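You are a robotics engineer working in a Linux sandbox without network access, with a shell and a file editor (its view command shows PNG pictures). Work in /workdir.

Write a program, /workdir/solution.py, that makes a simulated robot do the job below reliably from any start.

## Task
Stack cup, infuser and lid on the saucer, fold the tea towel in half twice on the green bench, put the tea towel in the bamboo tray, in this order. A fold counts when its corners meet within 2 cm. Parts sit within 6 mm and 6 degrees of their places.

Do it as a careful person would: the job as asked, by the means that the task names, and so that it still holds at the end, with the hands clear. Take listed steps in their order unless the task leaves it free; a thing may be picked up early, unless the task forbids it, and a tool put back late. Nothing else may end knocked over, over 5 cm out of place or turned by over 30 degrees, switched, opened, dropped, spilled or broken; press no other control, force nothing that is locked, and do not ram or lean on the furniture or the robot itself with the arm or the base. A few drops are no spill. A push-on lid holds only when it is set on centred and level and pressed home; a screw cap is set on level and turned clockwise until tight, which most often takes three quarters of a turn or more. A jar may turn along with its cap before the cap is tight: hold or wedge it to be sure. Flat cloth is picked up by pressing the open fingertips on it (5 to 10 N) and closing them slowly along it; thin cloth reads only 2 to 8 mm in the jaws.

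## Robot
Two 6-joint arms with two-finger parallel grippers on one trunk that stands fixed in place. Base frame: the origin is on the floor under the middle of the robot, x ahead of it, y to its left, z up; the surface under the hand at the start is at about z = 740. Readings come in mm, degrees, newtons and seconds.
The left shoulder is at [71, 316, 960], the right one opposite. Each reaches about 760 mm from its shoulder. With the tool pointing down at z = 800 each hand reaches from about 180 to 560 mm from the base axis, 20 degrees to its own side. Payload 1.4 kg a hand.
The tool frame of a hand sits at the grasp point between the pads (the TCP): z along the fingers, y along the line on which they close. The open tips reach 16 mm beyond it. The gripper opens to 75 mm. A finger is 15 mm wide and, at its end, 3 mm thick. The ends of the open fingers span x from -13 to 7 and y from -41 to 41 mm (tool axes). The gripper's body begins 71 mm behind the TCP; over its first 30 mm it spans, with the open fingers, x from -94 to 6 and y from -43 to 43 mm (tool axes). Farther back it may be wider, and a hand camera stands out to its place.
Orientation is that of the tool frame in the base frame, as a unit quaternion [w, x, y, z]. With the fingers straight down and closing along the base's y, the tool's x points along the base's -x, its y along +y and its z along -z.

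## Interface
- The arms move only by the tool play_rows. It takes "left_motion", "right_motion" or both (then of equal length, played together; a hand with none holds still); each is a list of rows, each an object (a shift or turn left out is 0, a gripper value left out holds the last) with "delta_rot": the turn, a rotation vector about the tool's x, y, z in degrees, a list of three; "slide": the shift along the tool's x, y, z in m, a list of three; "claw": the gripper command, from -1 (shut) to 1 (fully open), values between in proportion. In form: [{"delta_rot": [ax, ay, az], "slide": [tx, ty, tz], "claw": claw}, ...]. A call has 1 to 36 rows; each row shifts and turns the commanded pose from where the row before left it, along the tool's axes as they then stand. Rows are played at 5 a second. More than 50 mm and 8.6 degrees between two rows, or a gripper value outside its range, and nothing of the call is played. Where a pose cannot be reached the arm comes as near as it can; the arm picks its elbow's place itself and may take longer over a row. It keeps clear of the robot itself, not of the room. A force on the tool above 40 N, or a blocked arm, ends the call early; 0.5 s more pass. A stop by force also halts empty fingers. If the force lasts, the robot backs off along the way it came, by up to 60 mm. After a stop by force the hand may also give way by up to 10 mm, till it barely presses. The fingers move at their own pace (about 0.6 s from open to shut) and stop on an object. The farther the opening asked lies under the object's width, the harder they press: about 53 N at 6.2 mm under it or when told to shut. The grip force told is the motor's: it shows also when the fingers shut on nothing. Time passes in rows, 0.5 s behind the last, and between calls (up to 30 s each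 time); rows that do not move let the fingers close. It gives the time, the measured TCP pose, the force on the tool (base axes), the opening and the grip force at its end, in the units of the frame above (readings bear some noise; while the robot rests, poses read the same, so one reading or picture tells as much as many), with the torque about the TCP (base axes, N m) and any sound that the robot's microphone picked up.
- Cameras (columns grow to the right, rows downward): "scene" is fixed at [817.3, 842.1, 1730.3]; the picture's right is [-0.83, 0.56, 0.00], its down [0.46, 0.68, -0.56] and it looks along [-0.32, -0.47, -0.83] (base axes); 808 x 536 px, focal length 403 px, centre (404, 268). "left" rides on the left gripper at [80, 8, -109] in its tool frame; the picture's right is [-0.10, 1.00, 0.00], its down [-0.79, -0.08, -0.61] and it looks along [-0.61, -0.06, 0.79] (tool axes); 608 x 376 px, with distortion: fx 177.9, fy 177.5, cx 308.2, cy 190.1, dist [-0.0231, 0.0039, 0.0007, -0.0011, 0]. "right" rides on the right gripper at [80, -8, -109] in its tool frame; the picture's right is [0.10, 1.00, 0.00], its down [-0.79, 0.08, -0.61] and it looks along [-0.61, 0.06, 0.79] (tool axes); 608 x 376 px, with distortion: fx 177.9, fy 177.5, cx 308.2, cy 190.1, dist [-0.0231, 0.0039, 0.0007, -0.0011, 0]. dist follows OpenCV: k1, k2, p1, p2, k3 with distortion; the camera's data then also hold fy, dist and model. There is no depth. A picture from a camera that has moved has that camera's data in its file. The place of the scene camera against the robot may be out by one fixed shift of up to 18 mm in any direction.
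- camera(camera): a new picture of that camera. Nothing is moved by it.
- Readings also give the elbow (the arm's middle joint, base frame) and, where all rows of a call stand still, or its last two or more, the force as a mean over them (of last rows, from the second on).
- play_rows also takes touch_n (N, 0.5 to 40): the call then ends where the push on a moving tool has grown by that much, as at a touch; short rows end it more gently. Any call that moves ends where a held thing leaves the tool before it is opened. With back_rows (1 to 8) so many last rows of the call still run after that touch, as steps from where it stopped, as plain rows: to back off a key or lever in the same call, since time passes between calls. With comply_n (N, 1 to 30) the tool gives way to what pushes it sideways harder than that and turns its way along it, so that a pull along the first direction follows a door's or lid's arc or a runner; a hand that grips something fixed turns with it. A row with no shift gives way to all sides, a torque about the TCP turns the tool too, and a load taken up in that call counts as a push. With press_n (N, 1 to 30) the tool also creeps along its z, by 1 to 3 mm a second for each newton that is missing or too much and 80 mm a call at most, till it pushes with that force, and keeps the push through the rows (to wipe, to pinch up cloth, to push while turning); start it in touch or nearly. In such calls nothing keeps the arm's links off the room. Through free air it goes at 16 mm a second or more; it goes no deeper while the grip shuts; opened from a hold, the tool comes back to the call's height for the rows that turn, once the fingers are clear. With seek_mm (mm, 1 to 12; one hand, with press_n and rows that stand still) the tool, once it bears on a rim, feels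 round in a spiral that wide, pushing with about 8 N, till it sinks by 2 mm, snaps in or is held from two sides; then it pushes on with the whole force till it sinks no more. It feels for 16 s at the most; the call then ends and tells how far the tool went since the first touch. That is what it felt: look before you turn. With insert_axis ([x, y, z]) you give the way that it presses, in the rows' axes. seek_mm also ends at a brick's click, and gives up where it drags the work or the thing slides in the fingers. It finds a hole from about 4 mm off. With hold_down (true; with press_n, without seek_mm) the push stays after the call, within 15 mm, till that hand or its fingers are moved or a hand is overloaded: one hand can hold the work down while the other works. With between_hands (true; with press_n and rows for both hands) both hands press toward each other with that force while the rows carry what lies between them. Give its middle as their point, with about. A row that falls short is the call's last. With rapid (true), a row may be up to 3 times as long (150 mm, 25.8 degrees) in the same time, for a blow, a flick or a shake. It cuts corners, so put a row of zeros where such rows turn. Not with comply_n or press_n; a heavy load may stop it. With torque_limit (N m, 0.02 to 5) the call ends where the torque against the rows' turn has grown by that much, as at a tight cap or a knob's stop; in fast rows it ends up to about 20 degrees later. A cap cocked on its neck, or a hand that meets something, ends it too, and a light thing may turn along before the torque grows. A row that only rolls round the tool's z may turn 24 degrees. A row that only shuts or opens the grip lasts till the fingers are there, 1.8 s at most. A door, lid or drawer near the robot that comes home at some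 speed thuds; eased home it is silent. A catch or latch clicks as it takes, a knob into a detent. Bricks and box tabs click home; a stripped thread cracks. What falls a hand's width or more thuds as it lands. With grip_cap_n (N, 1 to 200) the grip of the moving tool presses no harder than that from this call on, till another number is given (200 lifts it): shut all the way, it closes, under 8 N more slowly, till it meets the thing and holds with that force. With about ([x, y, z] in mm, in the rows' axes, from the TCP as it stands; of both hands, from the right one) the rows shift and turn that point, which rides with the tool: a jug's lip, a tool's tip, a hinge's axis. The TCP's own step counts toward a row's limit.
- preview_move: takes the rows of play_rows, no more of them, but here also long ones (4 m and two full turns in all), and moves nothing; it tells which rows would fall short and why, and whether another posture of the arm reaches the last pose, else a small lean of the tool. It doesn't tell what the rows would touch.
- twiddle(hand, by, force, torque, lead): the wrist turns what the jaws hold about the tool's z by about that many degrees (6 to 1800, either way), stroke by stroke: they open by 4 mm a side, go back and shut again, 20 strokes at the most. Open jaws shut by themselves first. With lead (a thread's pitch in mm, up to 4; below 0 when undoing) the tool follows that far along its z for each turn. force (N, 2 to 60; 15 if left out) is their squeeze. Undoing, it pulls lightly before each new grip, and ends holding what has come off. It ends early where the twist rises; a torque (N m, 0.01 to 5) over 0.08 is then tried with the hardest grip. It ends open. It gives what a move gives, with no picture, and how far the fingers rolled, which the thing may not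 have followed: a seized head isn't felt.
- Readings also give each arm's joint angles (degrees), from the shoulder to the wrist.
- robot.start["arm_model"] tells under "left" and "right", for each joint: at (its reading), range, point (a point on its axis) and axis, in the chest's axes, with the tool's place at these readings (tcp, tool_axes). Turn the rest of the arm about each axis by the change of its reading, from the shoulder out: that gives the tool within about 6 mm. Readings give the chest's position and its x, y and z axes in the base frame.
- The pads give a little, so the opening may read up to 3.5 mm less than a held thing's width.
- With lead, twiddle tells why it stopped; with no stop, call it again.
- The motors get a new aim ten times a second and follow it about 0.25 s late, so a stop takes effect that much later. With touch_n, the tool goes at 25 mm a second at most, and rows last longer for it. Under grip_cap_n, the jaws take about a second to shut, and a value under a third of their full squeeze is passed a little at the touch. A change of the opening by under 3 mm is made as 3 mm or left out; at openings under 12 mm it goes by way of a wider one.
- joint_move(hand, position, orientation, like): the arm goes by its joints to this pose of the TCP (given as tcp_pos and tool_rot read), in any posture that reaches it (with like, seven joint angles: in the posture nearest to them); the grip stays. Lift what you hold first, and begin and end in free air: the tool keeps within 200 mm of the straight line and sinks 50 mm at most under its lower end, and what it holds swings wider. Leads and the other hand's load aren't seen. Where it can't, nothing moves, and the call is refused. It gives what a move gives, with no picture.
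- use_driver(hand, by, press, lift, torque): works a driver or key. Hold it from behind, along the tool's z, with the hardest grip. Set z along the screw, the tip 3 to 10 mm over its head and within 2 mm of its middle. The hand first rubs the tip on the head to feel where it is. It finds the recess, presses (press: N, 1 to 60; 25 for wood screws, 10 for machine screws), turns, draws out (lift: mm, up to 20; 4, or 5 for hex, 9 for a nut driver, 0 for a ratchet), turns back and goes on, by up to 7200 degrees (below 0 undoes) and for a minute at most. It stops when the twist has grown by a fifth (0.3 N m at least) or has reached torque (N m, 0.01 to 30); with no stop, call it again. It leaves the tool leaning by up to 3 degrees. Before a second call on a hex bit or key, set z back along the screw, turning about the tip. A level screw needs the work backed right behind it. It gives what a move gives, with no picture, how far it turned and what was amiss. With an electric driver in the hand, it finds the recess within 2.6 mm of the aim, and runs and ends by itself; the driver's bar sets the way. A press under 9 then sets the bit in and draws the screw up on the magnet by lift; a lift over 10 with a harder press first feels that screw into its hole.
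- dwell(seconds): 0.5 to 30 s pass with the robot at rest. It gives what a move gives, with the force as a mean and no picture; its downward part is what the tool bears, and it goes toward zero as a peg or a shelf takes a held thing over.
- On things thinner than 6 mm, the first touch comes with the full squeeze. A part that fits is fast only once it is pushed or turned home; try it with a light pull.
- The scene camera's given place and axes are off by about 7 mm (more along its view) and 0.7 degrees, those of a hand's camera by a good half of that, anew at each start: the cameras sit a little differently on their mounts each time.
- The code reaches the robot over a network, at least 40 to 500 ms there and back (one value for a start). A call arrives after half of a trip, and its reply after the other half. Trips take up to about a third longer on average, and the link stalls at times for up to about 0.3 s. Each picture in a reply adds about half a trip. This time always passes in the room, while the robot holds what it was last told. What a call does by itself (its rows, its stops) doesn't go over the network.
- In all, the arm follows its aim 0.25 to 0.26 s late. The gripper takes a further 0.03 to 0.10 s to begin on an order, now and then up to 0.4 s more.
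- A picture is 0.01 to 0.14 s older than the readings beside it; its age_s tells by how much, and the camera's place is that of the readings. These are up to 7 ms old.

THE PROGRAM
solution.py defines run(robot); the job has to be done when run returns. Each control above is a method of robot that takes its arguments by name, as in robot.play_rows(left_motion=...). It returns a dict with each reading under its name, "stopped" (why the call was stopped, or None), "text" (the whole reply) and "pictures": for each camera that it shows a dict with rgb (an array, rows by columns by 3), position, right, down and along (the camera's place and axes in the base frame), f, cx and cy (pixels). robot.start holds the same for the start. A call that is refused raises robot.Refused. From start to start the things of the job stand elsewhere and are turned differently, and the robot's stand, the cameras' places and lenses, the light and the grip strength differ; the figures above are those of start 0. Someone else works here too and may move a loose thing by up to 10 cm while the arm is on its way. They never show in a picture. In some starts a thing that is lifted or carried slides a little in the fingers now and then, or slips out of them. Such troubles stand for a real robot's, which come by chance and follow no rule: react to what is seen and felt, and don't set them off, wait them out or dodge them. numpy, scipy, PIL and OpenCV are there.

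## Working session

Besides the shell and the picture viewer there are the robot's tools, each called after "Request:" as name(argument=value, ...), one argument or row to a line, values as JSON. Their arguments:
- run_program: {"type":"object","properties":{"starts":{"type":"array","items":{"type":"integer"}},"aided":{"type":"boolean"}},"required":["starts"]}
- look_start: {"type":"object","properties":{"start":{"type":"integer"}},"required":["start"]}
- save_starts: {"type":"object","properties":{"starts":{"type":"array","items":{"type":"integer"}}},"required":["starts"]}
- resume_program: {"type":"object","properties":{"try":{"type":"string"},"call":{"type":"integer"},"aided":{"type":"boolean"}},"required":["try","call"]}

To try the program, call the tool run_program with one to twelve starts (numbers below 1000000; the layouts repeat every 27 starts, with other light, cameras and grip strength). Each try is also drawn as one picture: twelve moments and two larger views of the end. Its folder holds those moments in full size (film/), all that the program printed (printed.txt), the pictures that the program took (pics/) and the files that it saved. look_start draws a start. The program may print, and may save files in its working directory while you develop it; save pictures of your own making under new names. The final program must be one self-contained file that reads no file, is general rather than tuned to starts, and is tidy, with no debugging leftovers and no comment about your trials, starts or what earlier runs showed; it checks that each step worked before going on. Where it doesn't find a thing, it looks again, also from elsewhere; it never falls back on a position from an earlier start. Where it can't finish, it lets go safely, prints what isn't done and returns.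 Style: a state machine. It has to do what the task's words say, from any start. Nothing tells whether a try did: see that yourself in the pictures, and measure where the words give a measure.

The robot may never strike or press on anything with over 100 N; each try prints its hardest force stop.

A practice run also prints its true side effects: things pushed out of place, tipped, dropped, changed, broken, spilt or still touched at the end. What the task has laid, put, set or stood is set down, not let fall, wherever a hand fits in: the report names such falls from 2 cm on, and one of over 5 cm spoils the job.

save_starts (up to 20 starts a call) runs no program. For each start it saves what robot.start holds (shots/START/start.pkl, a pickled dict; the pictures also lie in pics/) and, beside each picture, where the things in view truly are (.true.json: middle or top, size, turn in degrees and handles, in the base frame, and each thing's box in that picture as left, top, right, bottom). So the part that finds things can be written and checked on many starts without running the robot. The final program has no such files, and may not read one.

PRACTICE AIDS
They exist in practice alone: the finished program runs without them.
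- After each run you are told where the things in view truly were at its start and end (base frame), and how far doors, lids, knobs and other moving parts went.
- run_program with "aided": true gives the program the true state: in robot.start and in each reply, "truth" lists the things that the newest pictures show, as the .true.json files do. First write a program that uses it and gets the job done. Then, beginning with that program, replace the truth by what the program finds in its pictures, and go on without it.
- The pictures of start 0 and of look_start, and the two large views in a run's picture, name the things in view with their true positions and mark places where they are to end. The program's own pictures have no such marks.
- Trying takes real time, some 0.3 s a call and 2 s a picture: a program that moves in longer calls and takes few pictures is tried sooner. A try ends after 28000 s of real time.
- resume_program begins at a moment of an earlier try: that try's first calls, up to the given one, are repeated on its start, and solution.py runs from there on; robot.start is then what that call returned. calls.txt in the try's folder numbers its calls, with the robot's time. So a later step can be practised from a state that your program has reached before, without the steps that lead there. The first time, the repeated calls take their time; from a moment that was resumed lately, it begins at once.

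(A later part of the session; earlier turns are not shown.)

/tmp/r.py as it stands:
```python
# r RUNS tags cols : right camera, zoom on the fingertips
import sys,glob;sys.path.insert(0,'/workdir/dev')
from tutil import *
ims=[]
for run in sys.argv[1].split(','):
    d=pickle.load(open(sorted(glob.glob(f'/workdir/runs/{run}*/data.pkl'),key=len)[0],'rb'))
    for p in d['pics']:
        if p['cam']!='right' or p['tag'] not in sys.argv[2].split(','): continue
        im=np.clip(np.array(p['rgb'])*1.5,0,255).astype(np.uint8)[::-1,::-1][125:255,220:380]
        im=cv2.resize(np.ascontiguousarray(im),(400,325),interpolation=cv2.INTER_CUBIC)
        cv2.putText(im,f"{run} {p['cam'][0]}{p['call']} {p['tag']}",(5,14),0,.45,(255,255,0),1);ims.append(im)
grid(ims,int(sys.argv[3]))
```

View /tmp/a.png

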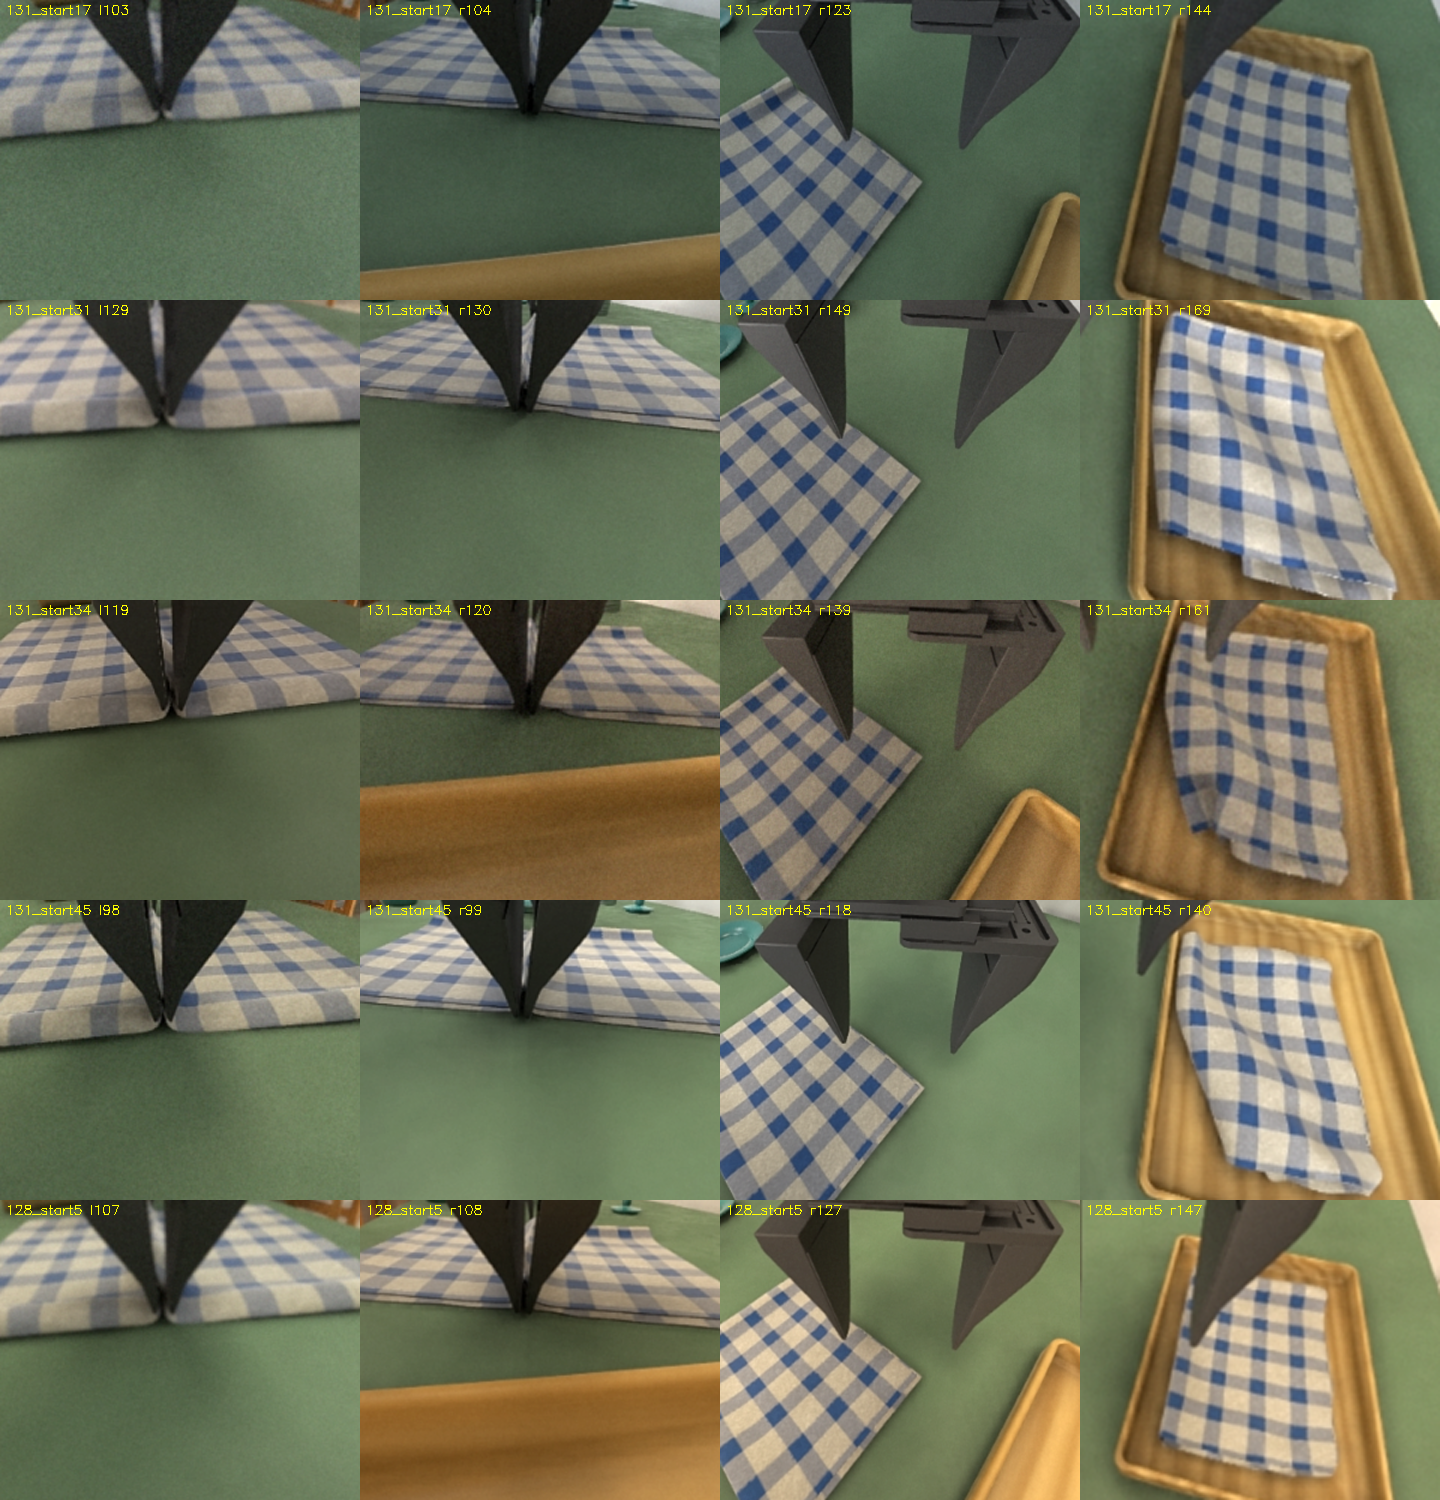

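Request:
run_program(
  starts=[108,111,114,117,121,122,130,131],
  aided=true,
)

```text
start 108: the program ran to its end; ended at 184 s after 171 calls; force stops 0; side effects: none; picture: runs/138_start108/film.png
truly, at the start (base frame, mm): saucer middle [477.0, 398.0, 748.0], turned -87.0 degrees; infuser cup middle [308.0, 425.0, 776.0], turned 109.0 degrees; steel infuser middle [432.0, 558.0, 769.0], turned 110.0 degrees; cup lid middle [693.0, 327.0, 755.0], turned -67.0 degrees; tea towel middle [421.0, 46.0, 741.0], its own corners [[256.0, -173.0, 741.0], [566.0, -190.0, 741.0], [589.0, 267.0, 741.0], [275.0, 281.0, 743.0]], 99% lying open; green bench top [595.0, 50.0, 740.0], turned -90.0 degrees; linen tray top [445.0, -320.0, 745.0], turned -90.0 degrees; bamboo tray middle [445.0, -320.0, 755.0], turned -90.0 degrees
truly, at the end (base frame, mm): saucer middle [477.0, 398.0, 748.0], turned -87.0 degrees; infuser cup middle [308.0, 425.0, 776.0], turned 109.0 degrees; steel infuser middle [432.0, 558.0, 769.0], turned 110.0 degrees; cup lid middle [693.0, 327.0, 755.0], turned -67.0 degrees; tea towel middle [429.0, -9.0, 748.0], its own corners [[484.0, -142.0, 741.0], [486.0, -137.0, 742.0], [543.0, -79.0, 741.0], [408.0, -28.0, 741.0]], 32% lying open; green bench top [595.0, 50.0, 740.0], turned -90.0 degrees; linen tray top [445.0, -320.0, 745.0], turned -90.0 degrees; bamboo tray middle [445.0, -320.0, 755.0], turned -90.0 degrees
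VARIANT {'SPINE_INSET': 1.0}
[9 6] !FOUND 0 [418,47] yaw -2.9 d[308,310] w[457,458] || [[253,-172,741],[563,-189,741],[586,268,741],[272,282,743]] top 752.0
[27 24] !FOUND 0 [455,48] yaw -3.1 d[316,316] w[453,456] || [[287,-168,741],[600,-189,741],[624,269,741],[310,285,743]] top 743.0
[43 45] PINCHED [2.6,2.4] [1.9,0.3]
[65 71] !FOUND 1 [432,-33] yaw -14.8 d[320,320] w[227,205] || HALF [2,-3,1] [1,3,1] yaw -13.9 at [[254,-97,741],[560,-176,741]] top 757.0
the towel's corners may not meet
[93 105] PINCHED [4.2,2.4] [1.0,-2.8]
[106 125] !FOUND 2 [419,-17] yaw 3.5 d[196,167] w[231,264] || [[480,-139,741],[482,-141,743],[544,-74,741],[405,-25,741]] top 768.0
the towel's corners may not meet
[127 148] !BITTEN 0.00 || [[486,-148,741],[489,-148,743],[549,-82,741],[409,-33,741]] top 769.0
move_towel: the fingers did not take the towel's corner
[137 156] !FOUND 2 [426,-21] yaw 6.7 d[229,169] w[225,265] || [[481,-141,741],[483,-136,742],[540,-78,741],[405,-27,741]] top 769.0
the towel's corners may not meet
move_towel: the towel is not where it was
[150 166] !FOUND 2 [426,-17] yaw 5.8 d[232,166] w[237,267] || [[481,-141,741],[483,-136,742],[540,-78,741],[405,-27,741]] top 769.0
the towel's corners may not meet
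move_towel: the towel is not where it was
[163 176] !FOUND 2 [426,-17] yaw 6.1 d[235,163] w[238,269] || [[481,-141,741],[483,-136,742],[540,-79,741],[405,-27,741]] top 769.0
the towel's corners may not meet
move_towel: the towel is not where it was
not done: put the towel in the tray

start 111: the program ran to its end; ended at 138 s after 155 calls; force stops 0; side effects: none; picture: runs/138_start111/film.png
truly, at the start (base frame, mm): saucer middle [475.0, 334.0, 748.0], turned -93.0 degrees; infuser cup middle [268.0, 405.0, 776.0], turned 66.0 degrees; steel infuser middle [715.0, 350.0, 769.0], turned -149.0 degrees; cup lid middle [452.0, 471.0, 755.0], turned 133.0 degrees; tea towel middle [471.0, 16.0, 741.0], its own corners [[325.0, -216.0, 741.0], [636.0, -207.0, 741.0], [619.0, 250.0, 741.0], [305.0, 238.0, 743.0]], 99% lying open; green bench top [545.0, 0.0, 740.0], turned -90.0 degrees; linen tray top [395.0, -370.0, 745.0], turned -90.0 degrees; bamboo tray middle [395.0, -370.0, 755.0], turned -90.0 degrees
truly, at the end (base frame, mm): saucer middle [475.0, 334.0, 748.0], turned -93.0 degrees; infuser cup middle [268.0, 405.0, 776.0], turned 66.0 degrees; steel infuser middle [715.0, 350.0, 769.0], turned -149.0 degrees; cup lid middle [452.0, 471.0, 755.0], turned 133.0 degrees; tea towel middle [397.0, -370.0, 752.0], its own corners [[299.0, -417.0, 746.0], [285.0, -441.0, 747.0], [282.0, -438.0, 746.0], [317.0, -409.0, 749.0]], 25% lying open; green bench top [545.0, 0.0, 740.0], turned -90.0 degrees; linen tray top [395.0, -370.0, 745.0], turned -90.0 degrees; bamboo tray middle [395.0, -370.0, 755.0], turned -90.0 degrees
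VARIANT {'SPINE_INSET': 1.0, 'RELEASE_LEAN': 30.0}
[9 5] !FOUND 0 [467,19] yaw 1.9 d[309,308] w[460,456] || [[321,-213,741],[632,-205,741],[616,252,741],[302,241,743]] top 752.0
[25 19] PINCHED [1.9,1.9] [3.7,-2.2]
[77 55] !FOUND 1 [422,-57] yaw -14.6 d[318,319] w[228,222] || HALF [1,4,2] [0,9,2] yaw -14.1 at [[242,-127,741],[548,-206,741]] top 753.0
[101 80] PINCHED [4.4,3.4] [-3.4,6.2]
[114 98] !FOUND 2 [414,-56] yaw 2.0 d[159,153] w[224,238] || GAP 15.8 [[-9,3,-2],[2,2,2],[5,-4,0],[2,-1,-1]] at [489,-164,743] top 756.0
[135 117] !BITTEN 3.60 || GAP 46.7 [[-7,-3,-12],[6,-1,28],[3,2,3],[-1,3,-18]] at [464,-132,768] top 796.0
[149 135] !END || GAP 45.6 [[3,9,-1],[-11,-15,0],[-14,-12,-1],[21,17,2]] at [292,-425,747] top 778.0

start 114: the program ran to its end; ended at 167 s after 174 calls; force stops 0; side effects: none; picture: runs/138_start114/film.png
truly, at the start (base frame, mm): saucer middle [333.0, 410.0, 748.0], turned 154.0 degrees; infuser cup middle [327.0, 246.0, 776.0], turned -26.0 degrees; steel infuser middle [656.0, 260.0, 769.0], turned 69.0 degrees; cup lid middle [629.0, 418.0, 755.0], turned 18.0 degrees; tea towel middle [429.0, -55.0, 741.0], its own corners [[280.0, -285.0, 741.0], [591.0, -280.0, 741.0], [580.0, 177.0, 741.0], [267.0, 169.0, 743.0]], 98% lying open; green bench top [545.0, -50.0, 740.0], turned -90.0 degrees; linen tray top [395.0, -420.0, 745.0], turned -90.0 degrees; bamboo tray middle [395.0, -420.0, 755.0], turned -90.0 degrees
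truly, at the end (base frame, mm): saucer middle [333.0, 410.0, 748.0], turned 154.0 degrees; infuser cup middle [327.0, 246.0, 776.0], turned -26.0 degrees; steel infuser middle [656.0, 260.0, 769.0], turned 69.0 degrees; cup lid middle [629.0, 418.0, 755.0], turned 18.0 degrees; tea towel middle [390.0, -411.0, 749.0], its own corners [[295.0, -478.0, 746.0], [289.0, -488.0, 751.0], [289.0, -495.0, 746.0], [312.0, -463.0, 748.0]], 26% lying open; green bench top [545.0, -50.0, 740.0], turned -90.0 degrees; linen tray top [395.0, -420.0, 745.0], turned -90.0 degrees; bamboo tray middle [395.0, -420.0, 755.0], turned -90.0 degrees
VARIANT {'SPINE_INSET': 10.0}
[9 6] !FOUND 0 [425,-53] yaw 1.3 d[309,309] w[458,461] || [[275,-283,741],[586,-279,741],[576,178,741],[263,171,743]] top 752.0
[28 22] !FOUND 0 [457,-55] yaw 1.2 d[317,315] w[454,457] || [[305,-284,741],[620,-281,741],[611,177,741],[296,169,743]] top 743.0
[44 40] PINCHED [1.9,2.3] [3.2,3.6]
[96 79] !FOUND 1 [426,-53] yaw -13.7 d[317,319] w[230,233] || HALF [0,8,2] [-2,7,2] yaw -14.1 at [[246,-129,741],[553,-206,741]] top 753.0
[120 106] PINCHED [4.0,3.4] [0.1,8.1]
[133 124] !FOUND 2 [412,-51] yaw 2.3 d[159,154] w[226,231] || GAP 15.2 [[-8,3,-2],[2,2,2],[5,-2,1],[1,-2,-1]] at [488,-165,743] top 754.0
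[154 145] !BITTEN 4.20 || GAP 15.3 [[-5,-4,1],[3,1,8],[5,3,-4],[-3,0,-6]] at [461,-134,756] top 784.0
[168 163] !END || GAP 39.5 [[-1,3,-2],[-7,-7,3],[-7,-14,-2],[16,18,0]] at [292,-480,748] top 762.0

start 117: the program ran to its end; ended at 166 s after 167 calls; force stops 0; side effects: none; picture: runs/138_start117/film.png
truly, at the start (base frame, mm): saucer middle [403.0, 325.0, 748.0], turned -98.0 degrees; infuser cup middle [216.0, 439.0, 776.0], turned 62.0 degrees; steel infuser middle [615.0, 293.0, 769.0], turned -113.0 degrees; cup lid middle [432.0, 503.0, 755.0], turned -6.0 degrees; tea towel middle [351.0, 26.0, 741.0], its own corners [[189.0, -196.0, 741.0], [500.0, -207.0, 741.0], [515.0, 250.0, 741.0], [201.0, 259.0, 743.0]], 99% lying open; green bench top [495.0, 0.0, 740.0], turned -90.0 degrees; linen tray top [345.0, -370.0, 745.0], turned -90.0 degrees; bamboo tray middle [345.0, -370.0, 755.0], turned -90.0 degrees
truly, at the end (base frame, mm): saucer middle [403.0, 325.0, 748.0], turned -98.0 degrees; infuser cup middle [216.0, 439.0, 776.0], turned 62.0 degrees; steel infuser middle [615.0, 293.0, 769.0], turned -113.0 degrees; cup lid middle [432.0, 503.0, 755.0], turned -6.0 degrees; tea towel middle [341.0, -366.0, 753.0], its own corners [[254.0, -416.0, 746.0], [233.0, -442.0, 750.0], [235.0, -443.0, 746.0], [238.0, -432.0, 746.0]], 25% lying open; green bench top [495.0, 0.0, 740.0], turned -90.0 degrees; linen tray top [345.0, -370.0, 745.0], turned -90.0 degrees; bamboo tray middle [345.0, -370.0, 755.0], turned -90.0 degrees
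VARIANT {'SPINE_INSET': 10.0, 'RELEASE_LEAN': 30.0}
[9 5] !FOUND 0 [355,23] yaw -1.6 d[307,314] w[458,460] || [[195,-197,741],[506,-208,741],[521,249,741],[207,258,743]] top 752.0
[28 21] !FOUND 0 [458,19] yaw -1.8 d[321,319] w[454,456] || [[297,-202,741],[611,-215,741],[627,243,741],[310,252,743]] top 743.0
[44 44] PINCHED [2.3,2.3] [8.6,-5.5]
[91 76] !FOUND 1 [429,-59] yaw -14.5 d[320,323] w[227,224] || HALF [1,7,2] [-1,8,2] yaw -14.3 at [[250,-127,741],[557,-206,741]] top 754.0
[115 101] PINCHED [4.1,4.3] [-6.8,-4.2]
[128 119] !FOUND 2 [410,-61] yaw 0.5 d[162,160] w[231,221] || GAP 15.7 [[-8,6,-2],[1,0,2],[4,-4,0],[3,-1,-1]] at [488,-165,743] top 760.0
[147 146] !BITTEN 6.70 || GAP 19.7 [[-4,-2,-1],[4,1,12],[1,1,-5],[-1,0,-7]] at [461,-128,758] top 785.0
[161 163] !END || GAP 33.7 [[14,17,-1],[-7,-9,3],[-5,-10,-1],[-2,1,-1]] at [247,-435,747] top 774.0

start 121: the program ran to its end; ended at 158 s after 167 calls; force stops 0; side effects: none; picture: runs/138_start121/film.png
truly, at the start (base frame, mm): saucer middle [355.0, 435.0, 748.0], turned 92.0 degrees; infuser cup middle [320.0, 268.0, 776.0], turned -38.0 degrees; steel infuser middle [667.0, 305.0, 769.0], turned 46.0 degrees; cup lid middle [548.0, 328.0, 755.0], turned 97.0 degrees; tea towel middle [490.0, -48.0, 741.0], its own corners [[364.0, -291.0, 741.0], [672.0, -257.0, 741.0], [619.0, 198.0, 741.0], [307.0, 160.0, 743.0]], 99% lying open; green bench top [595.0, -50.0, 740.0], turned -90.0 degrees; linen tray top [445.0, -420.0, 745.0], turned -90.0 degrees
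truly, at the end (base frame, mm): saucer middle [355.0, 435.0, 748.0], turned 92.0 degrees; infuser cup middle [320.0, 268.0, 776.0], turned -38.0 degrees; steel infuser middle [667.0, 305.0, 769.0], turned 46.0 degrees; cup lid middle [548.0, 328.0, 755.0], turned 97.0 degrees; tea towel middle [435.0, -410.0, 750.0], its own corners [[336.0, -470.0, 753.0], [337.0, -490.0, 755.0], [340.0, -486.0, 746.0], [345.0, -472.0, 751.0]], 26% lying open; green bench top [595.0, -50.0, 740.0], turned -90.0 degrees; linen tray top [445.0, -420.0, 745.0], turned -90.0 degrees; bamboo tray middle [445.0, -420.0, 755.0], turned -90.0 degrees
VARIANT {'LEDGE_PRESS': 14.0}
[9 5] !FOUND 0 [486,-48] yaw 6.4 d[307,309] w[459,457] || [[358,-290,741],[666,-258,741],[615,198,741],[303,161,743]] top 752.0
[28 20] !FOUND 0 [453,-46] yaw 7.1 d[315,316] w[457,452] || [[326,-291,741],[638,-252,741],[581,201,741],[268,162,743]] top 743.0
[44 39] PINCHED [2.3,2.3] [1.6,-0.7]
[91 73] !FOUND 1 [434,-58] yaw -14.4 d[319,317] w[227,227] || HALF [2,6,2] [1,8,1] yaw -14.3 at [[252,-129,741],[558,-208,741]] top 753.0
[115 98] PINCHED [6.8,3.4] [-5.1,7.7]
[128 117] !FOUND 2 [414,-58] yaw 3.0 d[159,153] w[224,241] || GAP 15.8 [[-9,2,-2],[1,2,3],[6,-2,1],[1,-1,-1]] at [491,-165,743] top 755.0
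[147 136] !BITTEN 4.40 || GAP 15.4 [[-2,-6,6],[2,3,-2],[2,4,-5],[-3,-1,2]] at [463,-131,760] top 780.0
[161 154] !END || GAP 20.1 [[-3,10,2],[-3,-10,4],[0,-7,-5],[6,7,0]] at [334,-480,751] top 770.0

start 122: the program ran to its end; ended at 204 s after 163 calls; force stops 0; side effects: none; picture: runs/138_start122/film.png
truly, at the start (base frame, mm): saucer middle [454.0, 385.0, 748.0], turned -179.0 degrees; infuser cup middle [322.0, 310.0, 776.0], turned -67.0 degrees; steel infuser middle [652.0, 352.0, 769.0], turned -8.0 degrees; cup lid middle [570.0, 512.0, 755.0], turned -163.0 degrees; tea towel middle [417.0, 13.0, 741.0], its own corners [[253.0, -207.0, 741.0], [564.0, -222.0, 741.0], [583.0, 235.0, 741.0], [269.0, 247.0, 743.0]], 99% lying open; green bench top [595.0, 0.0, 740.0], turned -90.0 degrees; linen tray top [445.0, -370.0, 745.0], turned -90.0 degrees
truly, at the end (base frame, mm): saucer middle [454.0, 385.0, 748.0], turned -179.0 degrees; infuser cup middle [322.0, 310.0, 776.0], turned -67.0 degrees; steel infuser middle [652.0, 352.0, 769.0], turned -8.0 degrees; cup lid middle [570.0, 512.0, 755.0], turned -163.0 degrees; tea towel middle [448.0, -364.0, 750.0], its own corners [[344.0, -417.0, 750.0], [342.0, -432.0, 749.0], [352.0, -430.0, 746.0], [358.0, -415.0, 748.0]], 26% lying open; green bench top [595.0, 0.0, 740.0], turned -90.0 degrees; linen tray top [445.0, -370.0, 745.0], turned -90.0 degrees; bamboo tray middle [445.0, -370.0, 755.0], turned -90.0 degrees
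VARIANT {'LEDGE_PRESS': 14.0, 'RELEASE_LEAN': 30.0}
[9 7] !FOUND 0 [411,10] yaw -2.5 d[310,309] w[461,458] || [[247,-210,741],[558,-225,741],[576,232,741],[262,244,743]] top 752.0
[28 27] !FOUND 0 [456,10] yaw -2.3 d[316,317] w[455,455] || [[289,-208,741],[604,-225,741],[623,233,741],[307,245,743]] top 743.0
[44 54] PINCHED [2.3,2.3] [3.8,-4.2]
[92 99] !FOUND 1 [440,-55] yaw -19.5 d[318,321] w[229,226] || HALF [0,7,2] [-1,7,2] yaw -19.6 at [[254,-109,741],[552,-215,741]] top 752.0
[108 117] PINCHED [2.9,3.2] [-6.0,10.4]
[121 142] !FOUND 2 [414,-52] yaw 4.6 d[159,153] w[225,232] || GAP 20.4 [[-14,1,-1],[5,2,2],[6,-3,0],[3,-1,-1]] at [493,-155,742] top 757.0
[143 173] !BITTEN 6.40 || GAP 18.1 [[-4,-9,6],[5,5,-1],[3,5,-2],[-3,0,-3]] at [468,-128,753] top 779.0
[157 199] !END || GAP 23.4 [[-5,6,2],[-7,-9,1],[3,-6,-2],[9,9,0]] at [342,-427,748] top 768.0

start 130: the program ran to its end; ended at 199 s after 185 calls; force stops 0; side effects: none; picture: runs/138_start130/film.png
truly, at the start (base frame, mm): saucer middle [382.0, 490.0, 748.0], turned 90.0 degrees; infuser cup middle [291.0, 305.0, 776.0], turned 139.0 degrees; steel infuser middle [534.0, 354.0, 769.0], turned 4.0 degrees; cup lid middle [660.0, 500.0, 755.0], turned 4.0 degrees; tea towel middle [459.0, 31.0, 741.0], its own corners [[253.0, -151.0, 741.0], [554.0, -229.0, 741.0], [668.0, 214.0, 741.0], [363.0, 291.0, 743.0]], 99% lying open; green bench top [545.0, 0.0, 740.0], turned -90.0 degrees; linen tray top [395.0, -370.0, 745.0], turned -90.0 degrees; bamboo tray middle [395.0, -370.0, 755.0], turned -90.0 degrees
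truly, at the end (base frame, mm): saucer middle [382.0, 490.0, 748.0], turned 90.0 degrees; infuser cup middle [291.0, 305.0, 776.0], turned 139.0 degrees; steel infuser middle [534.0, 354.0, 769.0], turned 4.0 degrees; cup lid middle [660.0, 500.0, 755.0], turned 4.0 degrees; tea towel middle [440.0, -302.0, 763.0], its own corners [[291.0, -411.0, 755.0], [316.0, -438.0, 746.0], [504.0, -168.0, 741.0], [440.0, -144.0, 741.0]], 28% lying open; green bench top [545.0, 0.0, 740.0], turned -90.0 degrees; linen tray top [395.0, -370.0, 745.0], turned -90.0 degrees; bamboo tray middle [395.0, -370.0, 755.0], turned -90.0 degrees
VARIANT {'SPINE_TILT': 6}
[9 6] !FOUND 0 [452,21] yaw -15.1 d[311,310] w[459,458] || [[243,-158,741],[543,-239,741],[661,203,741],[357,283,743]] top 752.0
[23 29] PINCHED [2.5,2.4] [9.7,-7.3]
[80 75] !FOUND 1 [424,-58] yaw -15.0 d[325,315] w[231,223] || HALF [3,5,2] [3,10,1] yaw -14.2 at [[240,-127,741],[547,-207,741]] top 755.0
[131 132] PINCHED [3.1,2.8] [-6.0,11.5]
[144 151] !FOUND 2 [411,-49] yaw 2.5 d[156,176] w[218,246] || GAP 103.3 [[-8,-44,0],[20,-25,0],[43,23,0],[-55,46,0]] at [474,-122,741] top 773.0
the towel's corners may not meet
[165 174] !BITTEN 2.60 || GAP 107.7 [[-7,-35,10],[5,-6,-3],[54,11,-4],[-52,30,-4]] at [477,-118,745] top 775.0
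[179 194] !END || [[279,-419,755],[304,-446,746],[494,-178,741],[431,-153,741]] top 803.0
not done: put the towel in the tray

start 131: the program ran to its end; ended at 181 s after 146 calls; force stops 0; side effects: none; picture: runs/138_start131/film.png
truly, at the start (base frame, mm): saucer middle [557.0, 174.0, 748.0], turned -101.0 degrees; infuser cup middle [374.0, 231.0, 776.0], turned -69.0 degrees; steel infuser middle [737.0, 51.0, 769.0], turned -79.0 degrees; cup lid middle [531.0, 325.0, 755.0], turned 115.0 degrees; tea towel middle [510.0, -145.0, 741.0], its own corners [[355.0, -372.0, 741.0], [666.0, -374.0, 741.0], [667.0, 84.0, 741.0], [353.0, 83.0, 743.0]], 100% lying open; green bench top [645.0, -150.0, 740.0], turned -90.0 degrees; linen tray top [495.0, -520.0, 745.0], turned -90.0 degrees
truly, at the end (base frame, mm): saucer middle [557.0, 174.0, 748.0], turned -101.0 degrees; infuser cup middle [374.0, 231.0, 776.0], turned -69.0 degrees; steel infuser middle [737.0, 51.0, 769.0], turned -79.0 degrees; cup lid middle [531.0, 325.0, 755.0], turned 115.0 degrees; tea towel middle [554.0, -90.0, 756.0], its own corners [[443.0, -65.0, 743.0], [603.0, -184.0, 743.0], [603.0, -196.0, 741.0], [432.0, -70.0, 741.0]], 22% lying open; green bench top [645.0, -150.0, 740.0], turned -90.0 degrees; linen tray top [495.0, -520.0, 745.0], turned -90.0 degrees; bamboo tray middle [495.0, -520.0, 755.0], turned -90.0 degrees
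VARIANT {'SPINE_TILT': 6, 'RELEASE_LEAN': 30.0}
[9 7] !FOUND 0 [511,-146] yaw -0.0 d[309,308] w[456,458] || [[356,-373,741],[667,-376,741],[668,82,741],[354,82,743]] top 752.0
[28 28] !FOUND 0 [472,-139] yaw -0.7 d[317,315] w[457,452] || [[313,-365,741],[628,-369,741],[634,86,741],[318,91,743]] top 743.0
[44 52] PINCHED [2.4,2.4] [2.7,-3.4]
[78 89] !FOUND 1 [485,-137] yaw -14.3 d[318,318] w[230,233] || HALF [-1,10,2] [-4,12,2] yaw -14.7 at [[303,-210,741],[609,-291,741]] top 755.0
[122 153] PINCHED [2.6,1.0] [8.1,-1.2]
second_fold: the towel has slipped from a hand
[133 170] !FOUND 1 [556,-108] yaw 17.9 d[195,214] w[136,220] || HALF [6,11,2] [-7,10,2] yaw -36.5 at [[433,-72,741],[604,-198,741]] top 798.0
the towel's corners may not meet
second_fold: the towel is out of the right hand's reach
[139 174] !FOUND 1 [554,-108] yaw 17.7 d[184,219] w[134,224] || HALF [6,11,2] [-7,10,2] yaw -36.5 at [[433,-72,741],[604,-198,741]] top 798.0
the towel's corners may not meet
second_fold: the towel is out of the right hand's reach
[145 178] !FOUND 1 [565,-96] yaw 33.4 d[247,204] w[178,159] || HALF [6,11,2] [-7,10,2] yaw -36.5 at [[433,-72,741],[604,-198,741]] top 798.0
the towel's corners may not meet
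second_fold: the towel is out of the right hand's reach
not done: fold the towel twice
not done: put the towel in the tray
```

```bash
cd /workdir; awk 'NR%3==1' /tmp/mon.txt; for d in runs/138_*; do echo $d; cut -c1-210 $d/notes.txt | grep -E "ledge|side|corner|PINCHED|hang|bite|arch|lifted|BITTEN|laid|open|END" | tail -n +3 | grep -v "ledge" ; grep ledge $d/notes.txt | cut -d' ' -f4,5,9-11 | tr '\n' ';'; echo; done
```

```text
00:01:04 366 3618 0.09 23/00:05:44/python3.13 14/00:02:46/process_api 4/00:00:01/bash
00:02:04 1020 2964 0.23 137/00:00:01/python3.13 137/00:00:01/python3.13 136/00:00:01/python3.13
00:03:04 1208 2776 0.38 154/00:00:01/python3.13 154/00:00:02/python3.13 145/00:00:02/python3.13
00:04:04 1263 2721 0.17 162/00:00:02/python3.13 162/00:00:02/python3.13 154/00:00:02/python3.13
00:05:05 1339 2645 0.18 163/00:00:02/python3.13 163/00:00:02/python3.13 162/00:00:02/python3.13
00:06:05 1358 2626 0.11 174/00:00:03/python3.13 174/00:00:03/python3.13 170/00:00:03/python3.13
00:07:05 1439 2545 0.22 186/00:00:03/python3.13 184/00:00:03/python3.13 181/00:00:03/python3.13
00:08:05 1487 2497 0.12 198/00:00:04/python3.13 194/00:00:04/python3.13 193/00:00:04/python3.13
00:09:05 1541 2442 0.12 198/00:00:04/python3.13 196/00:00:04/python3.13 194/00:00:04/python3.13
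00:10:05 1512 2472 0.18 198/00:00:04/python3.13 191/00:00:05/python3.13 190/00:00:04/python3.13
00:11:05 1589 2395 0.06 216/00:00:05/python3.13 198/00:00:04/python3.13 191/00:00:05/python3.13
00:12:05 1341 2643 0.02 224/00:00:05/python3.13 221/00:00:05/python3.13 198/00:00:04/python3.13
00:13:05 916 3068 0.01 225/00:00:05/python3.13 192/00:00:05/python3.13 186/00:00:05/python3.13
00:14:05 708 3276 0.00 216/00:00:06/python3.13 192/00:00:05/python3.13 23/00:05:49/python3.13
00:15:05 567 3416 0.00 227/00:00:05/python3.13 23/00:05:49/python3.13 16/00:00:01/python3.13
runs/138_start108
[71 76] side left -8.04 [456.7,72.6,740.0]
[71 76] side right -5.03 [407.3,-135.8,740.0]
[77 84] corner 1.89 [405.2,-139.8,739.1]
[82 89] corner -1.84 [406.2,-137.6,740.2]
[89 97] corner -0.33 [406.7,-139.2,740.0]
[93 105] PINCHED [4.2,2.4] [1.0,-2.8] 22.01 [434,-28] yaw -13.3 d[315,287] w[215,217] || HALF [15,-6,1] [-14,-5,1] yaw -13.8 at [[258,-92,741],[561,-167,741]] top 767.0
[95 110] hang [3.7,2.4]
[112 129] !bite at [480.7,-86.0,740.0] [0.6,-0.8,0.0] || [[480,-139,741],[482,-141,743],[544,-74,741],[405,-25,741]] top 768.0
[120 141] !arch [13.7,-20.1,-1.4] || [[488,-147,741],[490,-147,743],[551,-81,741],[410,-34,741]] top 769.0
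[125 145] !lifted [10.2,-18.1,2.6] || [[486,-145,741],[489,-144,742],[548,-82,741],[409,-33,741]] top 769.0
[127 148] !BITTEN 0.00 || [[486,-148,741],[489,-148,743],[549,-82,741],[409,-33,741]] top 769.0
7.75 7.96 HALF [2,-3,1] [0,4,1];
runs/138_start111
[83 59] side left -3.83 [447.7,52.8,740.0]
[83 59] side right -3.43 [395.8,-164.3,740.0]
[90 66] corner 0.79 [395.3,-166.5,739.6]
[97 72] corner 0.58 [394.8,-166.4,740.1]
[101 80] PINCHED [4.4,3.4] [-3.4,6.2] 30.00 [424,-55] yaw -13.1 d[295,290] w[224,220] || HALF [0,6,2] [3,10,1] yaw -12.8 at [[261,-134,741],[537,-199,741]] top 767.0
[103 84] hang [4.2,3.4]
[120 101] !bite at [456.5,-111.0,740.0] [0.6,-0.8,0.0] || GAP 15.8 [[-9,3,-2],[2,2,2],[5,-4,0],[2,-1,-1]] at [490,-164,743] top 756.0
[128 111] !arch [11.0,-17.4,-0.6] || GAP 26.7 [[-9,-6,-4],[5,2,16],[5,4,0],[-1,1,-10]] at [476,-144,752] top 780.0
[133 114] !lifted [10.3,-16.2,4.2] || GAP 25.7 [[-8,-6,-4],[5,1,15],[4,5,0],[-1,1,-10]] at [475,-142,755] top 782.0
[135 117] !BITTEN 3.60 || GAP 46.7 [[-7,-3,-12],[6,-1,28],[3,2,3],[-1,3,-18]] at [464,-132,768] top 796.0
[138 120] hang 3.60
[142 129] !laid 3.60 30.31 || GAP 47.8 [[1,11,-11],[-10,-13,24],[0,-3,4],[9,6,-16]] at [311,-414,775] top 799.0
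[145 132] !open || GAP 43.1 [[-4,9,-10],[-2,-15,18],[-4,-4,6],[11,11,-14]] at [301,-421,766] top 786.0
[149 135] !END || GAP 45.6 [[3,9,-1],[-11,-15,0],[-14,-12,-1],[21,17,2]] at [292,-425,747] top 778.0
-0.73 1.24 HALF [-1,-6,1] [-1,1,2];-0.86 1.55 HALF [-1,-6,1] [-1,1,2];-0.58 1.15 HALF [-1,-6,1] [-1,1,2];0.60 2.06 HALF [1,-6,1] [-1,2,2];1.67 2.23 HALF [1,-2,1] [-1,3,2];1.98 2.02 HALF [2,0,2] [0,5,2];2.67 6.04 HALF [1,4,2] [0,9,2];
runs/138_start114
[102 83] side left -4.34 [452.3,51.8,740.0]
[102 83] side right -3.84 [398.3,-166.4,740.0]
[109 90] corner 1.68 [396.1,-170.5,739.5]
[116 97] corner -0.43 [398.4,-167.9,739.8]
[120 106] PINCHED [4.0,3.4] [0.1,8.1] 29.66 [428,-54] yaw -12.8 d[296,291] w[224,224] || HALF [-2,8,1] [2,9,1] yaw -13.0 at [[267,-136,741],[543,-200,741]] top 767.0
[122 110] hang [4.0,3.4]
[139 128] !bite at [454.7,-113.4,740.0] [0.6,-0.8,0.0] || GAP 15.2 [[-8,3,-2],[2,2,2],[5,-2,1],[1,-2,-1]] at [488,-165,743] top 754.0
[147 139] !arch [10.9,-16.2,-0.8] || GAP 13.2 [[-6,-5,2],[4,2,4],[2,2,-4],[-1,1,-2]] at [471,-143,746] top 771.0
[152 142] !lifted [10.7,-15.8,6.0] || GAP 12.4 [[-5,-6,2],[4,2,5],[2,3,-3],[-1,0,-3]] at [470,-142,751] top 774.0
[154 145] !BITTEN 4.20 || GAP 15.3 [[-5,-4,1],[3,1,8],[5,3,-4],[-3,0,-6]] at [461,-134,756] top 784.0
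[157 149] hang 4.20
[161 158] !laid 4.20 0.35 || GAP 14.1 [[-4,5,2],[1,-3,8],[3,-5,-4],[0,2,-6]] at [319,-454,764] top 790.0
[164 160] !open || GAP 21.2 [[-4,3,5],[0,-2,9],[2,-5,-2],[1,5,-11]] at [304,-466,762] top 787.0
[168 163] !END || GAP 39.5 [[-1,3,-2],[-7,-7,3],[-7,-14,-2],[16,18,0]] at [292,-480,748] top 762.0
1.19 -0.62 HALF [-2,0,1] [-5,-4,0];1.45 -0.55 HALF [-2,0,1] [-5,-4,0];1.18 1.26 HALF [-2,0,1] [-4,-4,0];1.30 2.01 HALF [-1,2,1] [-4,-2,1];1.44 2.28 HALF [-1,4,1] [-3,0,2];4.66 2.65 HALF [-1,6,2] [-2,5,2];5.45 5.03 HALF [0,8,2] [-2,7,2];
runs/138_start117
[97 80] side left -4.39 [455.0,48.9,740.0]
[97 80] side right -4.03 [402.1,-165.9,740.0]
[104 87] corner 1.11 [399.6,-170.3,739.2]
[111 94] corner -0.17 [401.2,-168.7,740.0]
[115 101] PINCHED [4.1,4.3] [-6.8,-4.2] 33.50 [434,-57] yaw -14.4 d[296,281] w[223,222] || HALF [-1,8,1] [4,10,1] yaw -14.7 at [[270,-129,741],[543,-202,741]] top 769.0
[117 105] hang [4.0,4.3]
[134 122] !bite at [449.8,-111.0,740.0] [0.6,-0.8,0.0] || GAP 15.7 [[-8,6,-2],[1,0,2],[4,-4,0],[3,-1,-1]] at [488,-165,743] top 760.0
[140 131] !arch [10.1,-14.9,-0.1] || GAP 10.6 [[-5,0,2],[3,1,6],[2,0,-2],[0,-1,-4]] at [470,-141,748] top 773.0
[145 134] !lifted [9.1,-12.9,5.0] || GAP 11.0 [[-5,0,2],[3,1,5],[2,1,-3],[-1,-1,-5]] at [469,-139,751] top 775.0
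[147 146] !BITTEN 6.70 || GAP 19.7 [[-4,-2,-1],[4,1,12],[1,1,-5],[-1,0,-7]] at [461,-128,758] top 785.0
[150 149] hang 6.50
[154 157] !laid 6.10 29.40 || GAP 21.2 [[-2,5,0],[-3,-8,12],[2,0,-4],[2,2,-6]] at [274,-416,764] top 789.0
[157 160] !open || GAP 21.8 [[-3,5,-3],[-3,-9,12],[4,-1,-3],[1,5,-5]] at [265,-423,755] top 782.0
[161 163] !END || GAP 33.7 [[14,17,-1],[-7,-9,3],[-5,-10,-1],[-2,1,-1]] at [247,-435,747] top 774.0
-1.18 0.82 HALF [2,-8,0] [-1,-2,1];-1.36 0.77 HALF [2,-7,0] [-1,-2,1];0.10 1.90 HALF [3,-3,1] [0,1,2];0.57 1.30 HALF [2,0,2] [0,2,2];1.48 2.82 HALF [1,4,2] [-1,5,2];4.79 6.18 HALF [1,8,2] [-1,8,2];
runs/138_start121
[97 78] side left -3.39 [459.7,50.9,740.0]
[97 78] side right -4.01 [406.7,-166.8,740.0]
[104 84] corner -1.19 [409.5,-167.4,740.4]
[111 91] corner -0.43 [410.5,-167.5,740.3]
[115 98] PINCHED [6.8,3.4] [-5.1,7.7] 32.19 [439,-57] yaw -13.4 d[293,288] w[223,220] || HALF [0,6,2] [3,10,1] yaw -13.2 at [[276,-137,741],[549,-203,741]] top 768.0
[117 102] hang [4.7,3.1]
[134 121] !bite at [458.1,-114.2,740.0] [0.6,-0.8,0.0] || GAP 15.8 [[-9,2,-2],[1,2,3],[6,-2,1],[1,-1,-1]] at [491,-165,743] top 755.0
[140 130] !arch [12.2,-12.4,-0.6] || GAP 17.1 [[2,-11,-2],[1,5,4],[0,6,0],[-3,-1,-2]] at [476,-147,744] top 767.0
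[145 133] !lifted [11.6,-11.8,3.5] || GAP 17.1 [[2,-11,-1],[1,5,3],[0,7,-1],[-2,-1,-2]] at [475,-146,746] top 768.0
[147 136] !BITTEN 4.40 || GAP 15.4 [[-2,-6,6],[2,3,-2],[2,4,-5],[-3,-1,2]] at [463,-131,760] top 780.0
[150 140] hang 4.40
[154 149] !laid 3.90 0.54 || GAP 15.9 [[-7,1,7],[3,-2,-2],[3,-2,-5],[0,3,1]] at [368,-454,771] top 793.0
[157 151] !open || GAP 16.2 [[-6,5,4],[2,-4,0],[4,-3,-6],[0,2,2]] at [352,-465,770] top 791.0
[161 154] !END || GAP 20.1 [[-3,10,2],[-3,-10,4],[0,-7,-5],[6,7,0]] at [334,-480,751] top 770.0
1.68 1.61 HALF [0,-4,1] [0,0,2];1.61 1.95 HALF [1,-3,1] [0,0,2];1.94 2.01 HALF [1,-2,1] [1,0,1];2.38 1.96 HALF [2,0,2] [1,3,1];2.42 2.22 HALF [1,2,2] [1,4,2];3.61 5.90 HALF [3,6,2] [1,8,1];
runs/138_start122
[98 105] side left -4.38 [476.1,51.2,740.0]
[98 105] side right -3.80 [402.9,-159.3,740.0]
[104 113] corner -0.17 [406.0,-159.7,738.9]
[108 117] PINCHED [2.9,3.2] [-6.0,10.4] 33.22 [446,-53] yaw -17.0 d[292,289] w[222,219] || HALF [-1,7,1] [4,8,1] yaw -16.7 at [[281,-123,741],[548,-204,741]] top 767.0
[110 122] hang [2.6,3.2]
[127 147] !bite at [455.3,-104.0,740.0] [0.6,-0.8,0.0] || GAP 20.4 [[-14,1,-1],[5,2,2],[6,-3,0],[3,-1,-1]] at [493,-155,742] top 757.0
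[136 161] !arch [14.1,-17.6,-0.9] || GAP 17.1 [[-5,-9,4],[4,4,0],[3,4,-2],[-3,0,-2]] at [476,-136,746] top 770.0
[141 165] !lifted [15.3,-17.2,6.2] || GAP 19.3 [[-6,-10,4],[5,5,0],[3,5,-2],[-2,0,-2]] at [476,-136,750] top 772.0
[143 173] !BITTEN 6.40 || GAP 18.1 [[-4,-9,6],[5,5,-1],[3,5,-2],[-3,0,-3]] at [468,-128,753] top 779.0
[146 178] hang 4.30
[150 187] !laid 4.30 30.79 || GAP 19.9 [[-12,2,5],[6,-4,-1],[5,-2,-1],[1,5,-2]] at [362,-413,760] top 781.0
[153 195] !open || GAP 20.9 [[-13,3,4],[5,-4,-1],[7,-4,-1],[1,5,-2]] at [354,-420,753] top 773.0
[157 199] !END || GAP 23.4 [[-5,6,2],[-7,-9,1],[3,-6,-2],[9,9,0]] at [342,-427,748] top 768.0
1.34 1.91 HALF [-1,-1,2] [-3,-4,1];1.39 1.70 HALF [0,-1,2] [-2,-3,1];1.38 1.88 HALF [0,-1,2] [-1,-3,1];1.80 2.09 HALF [-1,2,2] [-1,1,2];3.13 2.53 HALF [0,5,2] [-1,4,2];4.63 6.09 HALF [0,8,2] [-1,7,2];
runs/138_start130
[86 80] side left -3.05 [449.3,54.0,740.0]
[86 80] side right -3.98 [395.4,-167.3,740.0]
[91 86] corner 0.93 [394.3,-169.9,738.9]
[98 93] corner -0.94 [394.3,-168.6,740.0]
[104 99] corner -2.14 [395.6,-168.1,740.0]
[110 105] corner 1.10 [395.9,-169.8,738.7]
[115 111] corner -1.38 [396.7,-167.5,739.9]
[120 116] corner -1.81 [397.1,-167.9,740.0]
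[127 123] corner -1.28 [397.4,-169.4,739.9]
[131 132] PINCHED [3.1,2.8] [-6.0,11.5] 26.70 [426,-53] yaw -13.1 d[305,285] w[230,227] || HALF [13,-2,2] [6,11,1] yaw -12.4 at [[256,-129,741],[539,-198,741]] top 764.0
[133 136] hang [3.1,1.6]
[150 155] !bite at [449.5,-109.9,740.0] [0.6,-0.8,0.0] || GAP 103.3 [[-8,-44,0],[20,-25,0],[43,23,0],[-55,46,0]] at [474,-122,741] top 773.0
[158 167] !arch [18.7,-22.4,-2.4] || GAP 106.4 [[-8,-45,1],[11,-11,0],[51,19,0],[-54,37,0]] at [480,-125,741] top 772.0
[163 170] !lifted [18.9,-21.9,2.8] || GAP 105.4 [[-7,-45,4],[11,-10,0],[50,19,-2],[-54,36,-2]] at [480,-125,743] top 772.0
[165 174] !BITTEN 2.60 || GAP 107.7 [[-7,-35,10],[5,-6,-3],[54,11,-4],[-52,30,-4]] at [477,-118,745] top 775.0
[168 178] hang 2.60
[172 187] !laid 2.60 -0.35 || [[296,-421,762],[318,-432,757],[494,-177,741],[431,-153,741]] top 804.0
[175 191] !open || [[279,-419,755],[304,-446,746],[494,-178,741],[431,-153,741]] top 803.0
[179 194] !END || [[279,-419,755],[304,-446,746],[494,-178,741],[431,-153,741]] top 803.0
-1.84 2.55 HALF [2,-14,0] [-1,-3,1];-1.64 2.99 HALF [4,-12,0] [-1,-3,1];0.92 2.99 HALF [5,-9,1] [2,0,2];1.45 1.67 HALF [5,-6,1] [3,3,1];1.68 2.34 HALF [4,-5,1] [4,5,1];1.74 5.78 HALF [5,-1,1] [5,10,1];1.60 5.99 HALF [5,1,2] [5,10,1];2.68 6.78 HALF [3,5,2] [3,10,1];
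runs/138_start131
[84 96] side left -5.48 [511.0,-33.8,740.0]
[84 96] side right -4.51 [457.2,-244.9,740.0]
[91 106] corner -4.32 [455.8,-249.0,742.8]
[97 114] corner 0.84 [454.1,-252.9,741.6]
[104 122] corner 1.99 [452.6,-253.9,741.5]
[111 131] corner 1.13 [452.4,-252.7,741.4]
[118 140] corner 0.84 [451.4,-252.5,741.6]
[122 153] PINCHED [2.6,1.0] [8.1,-1.2] 19.12 [484,-140] yaw -15.1 d[331,280] w[206,221] || HALF [0,11,2] [-4,11,2] yaw -15.7 at [[305,-198,741],[612,-284,741]] top 765.0
[124 158] hang [2.6,0.0]
8.78 11.92 HALF [0,10,2] [-4,12,2];
```

```bash
cd /workdir; python3 /tmp/r.py 138_start111,138_start114,138_start117,138_start121,138_start122 arch,BITTEN,laid,open 4
```

```text
(no output)
```

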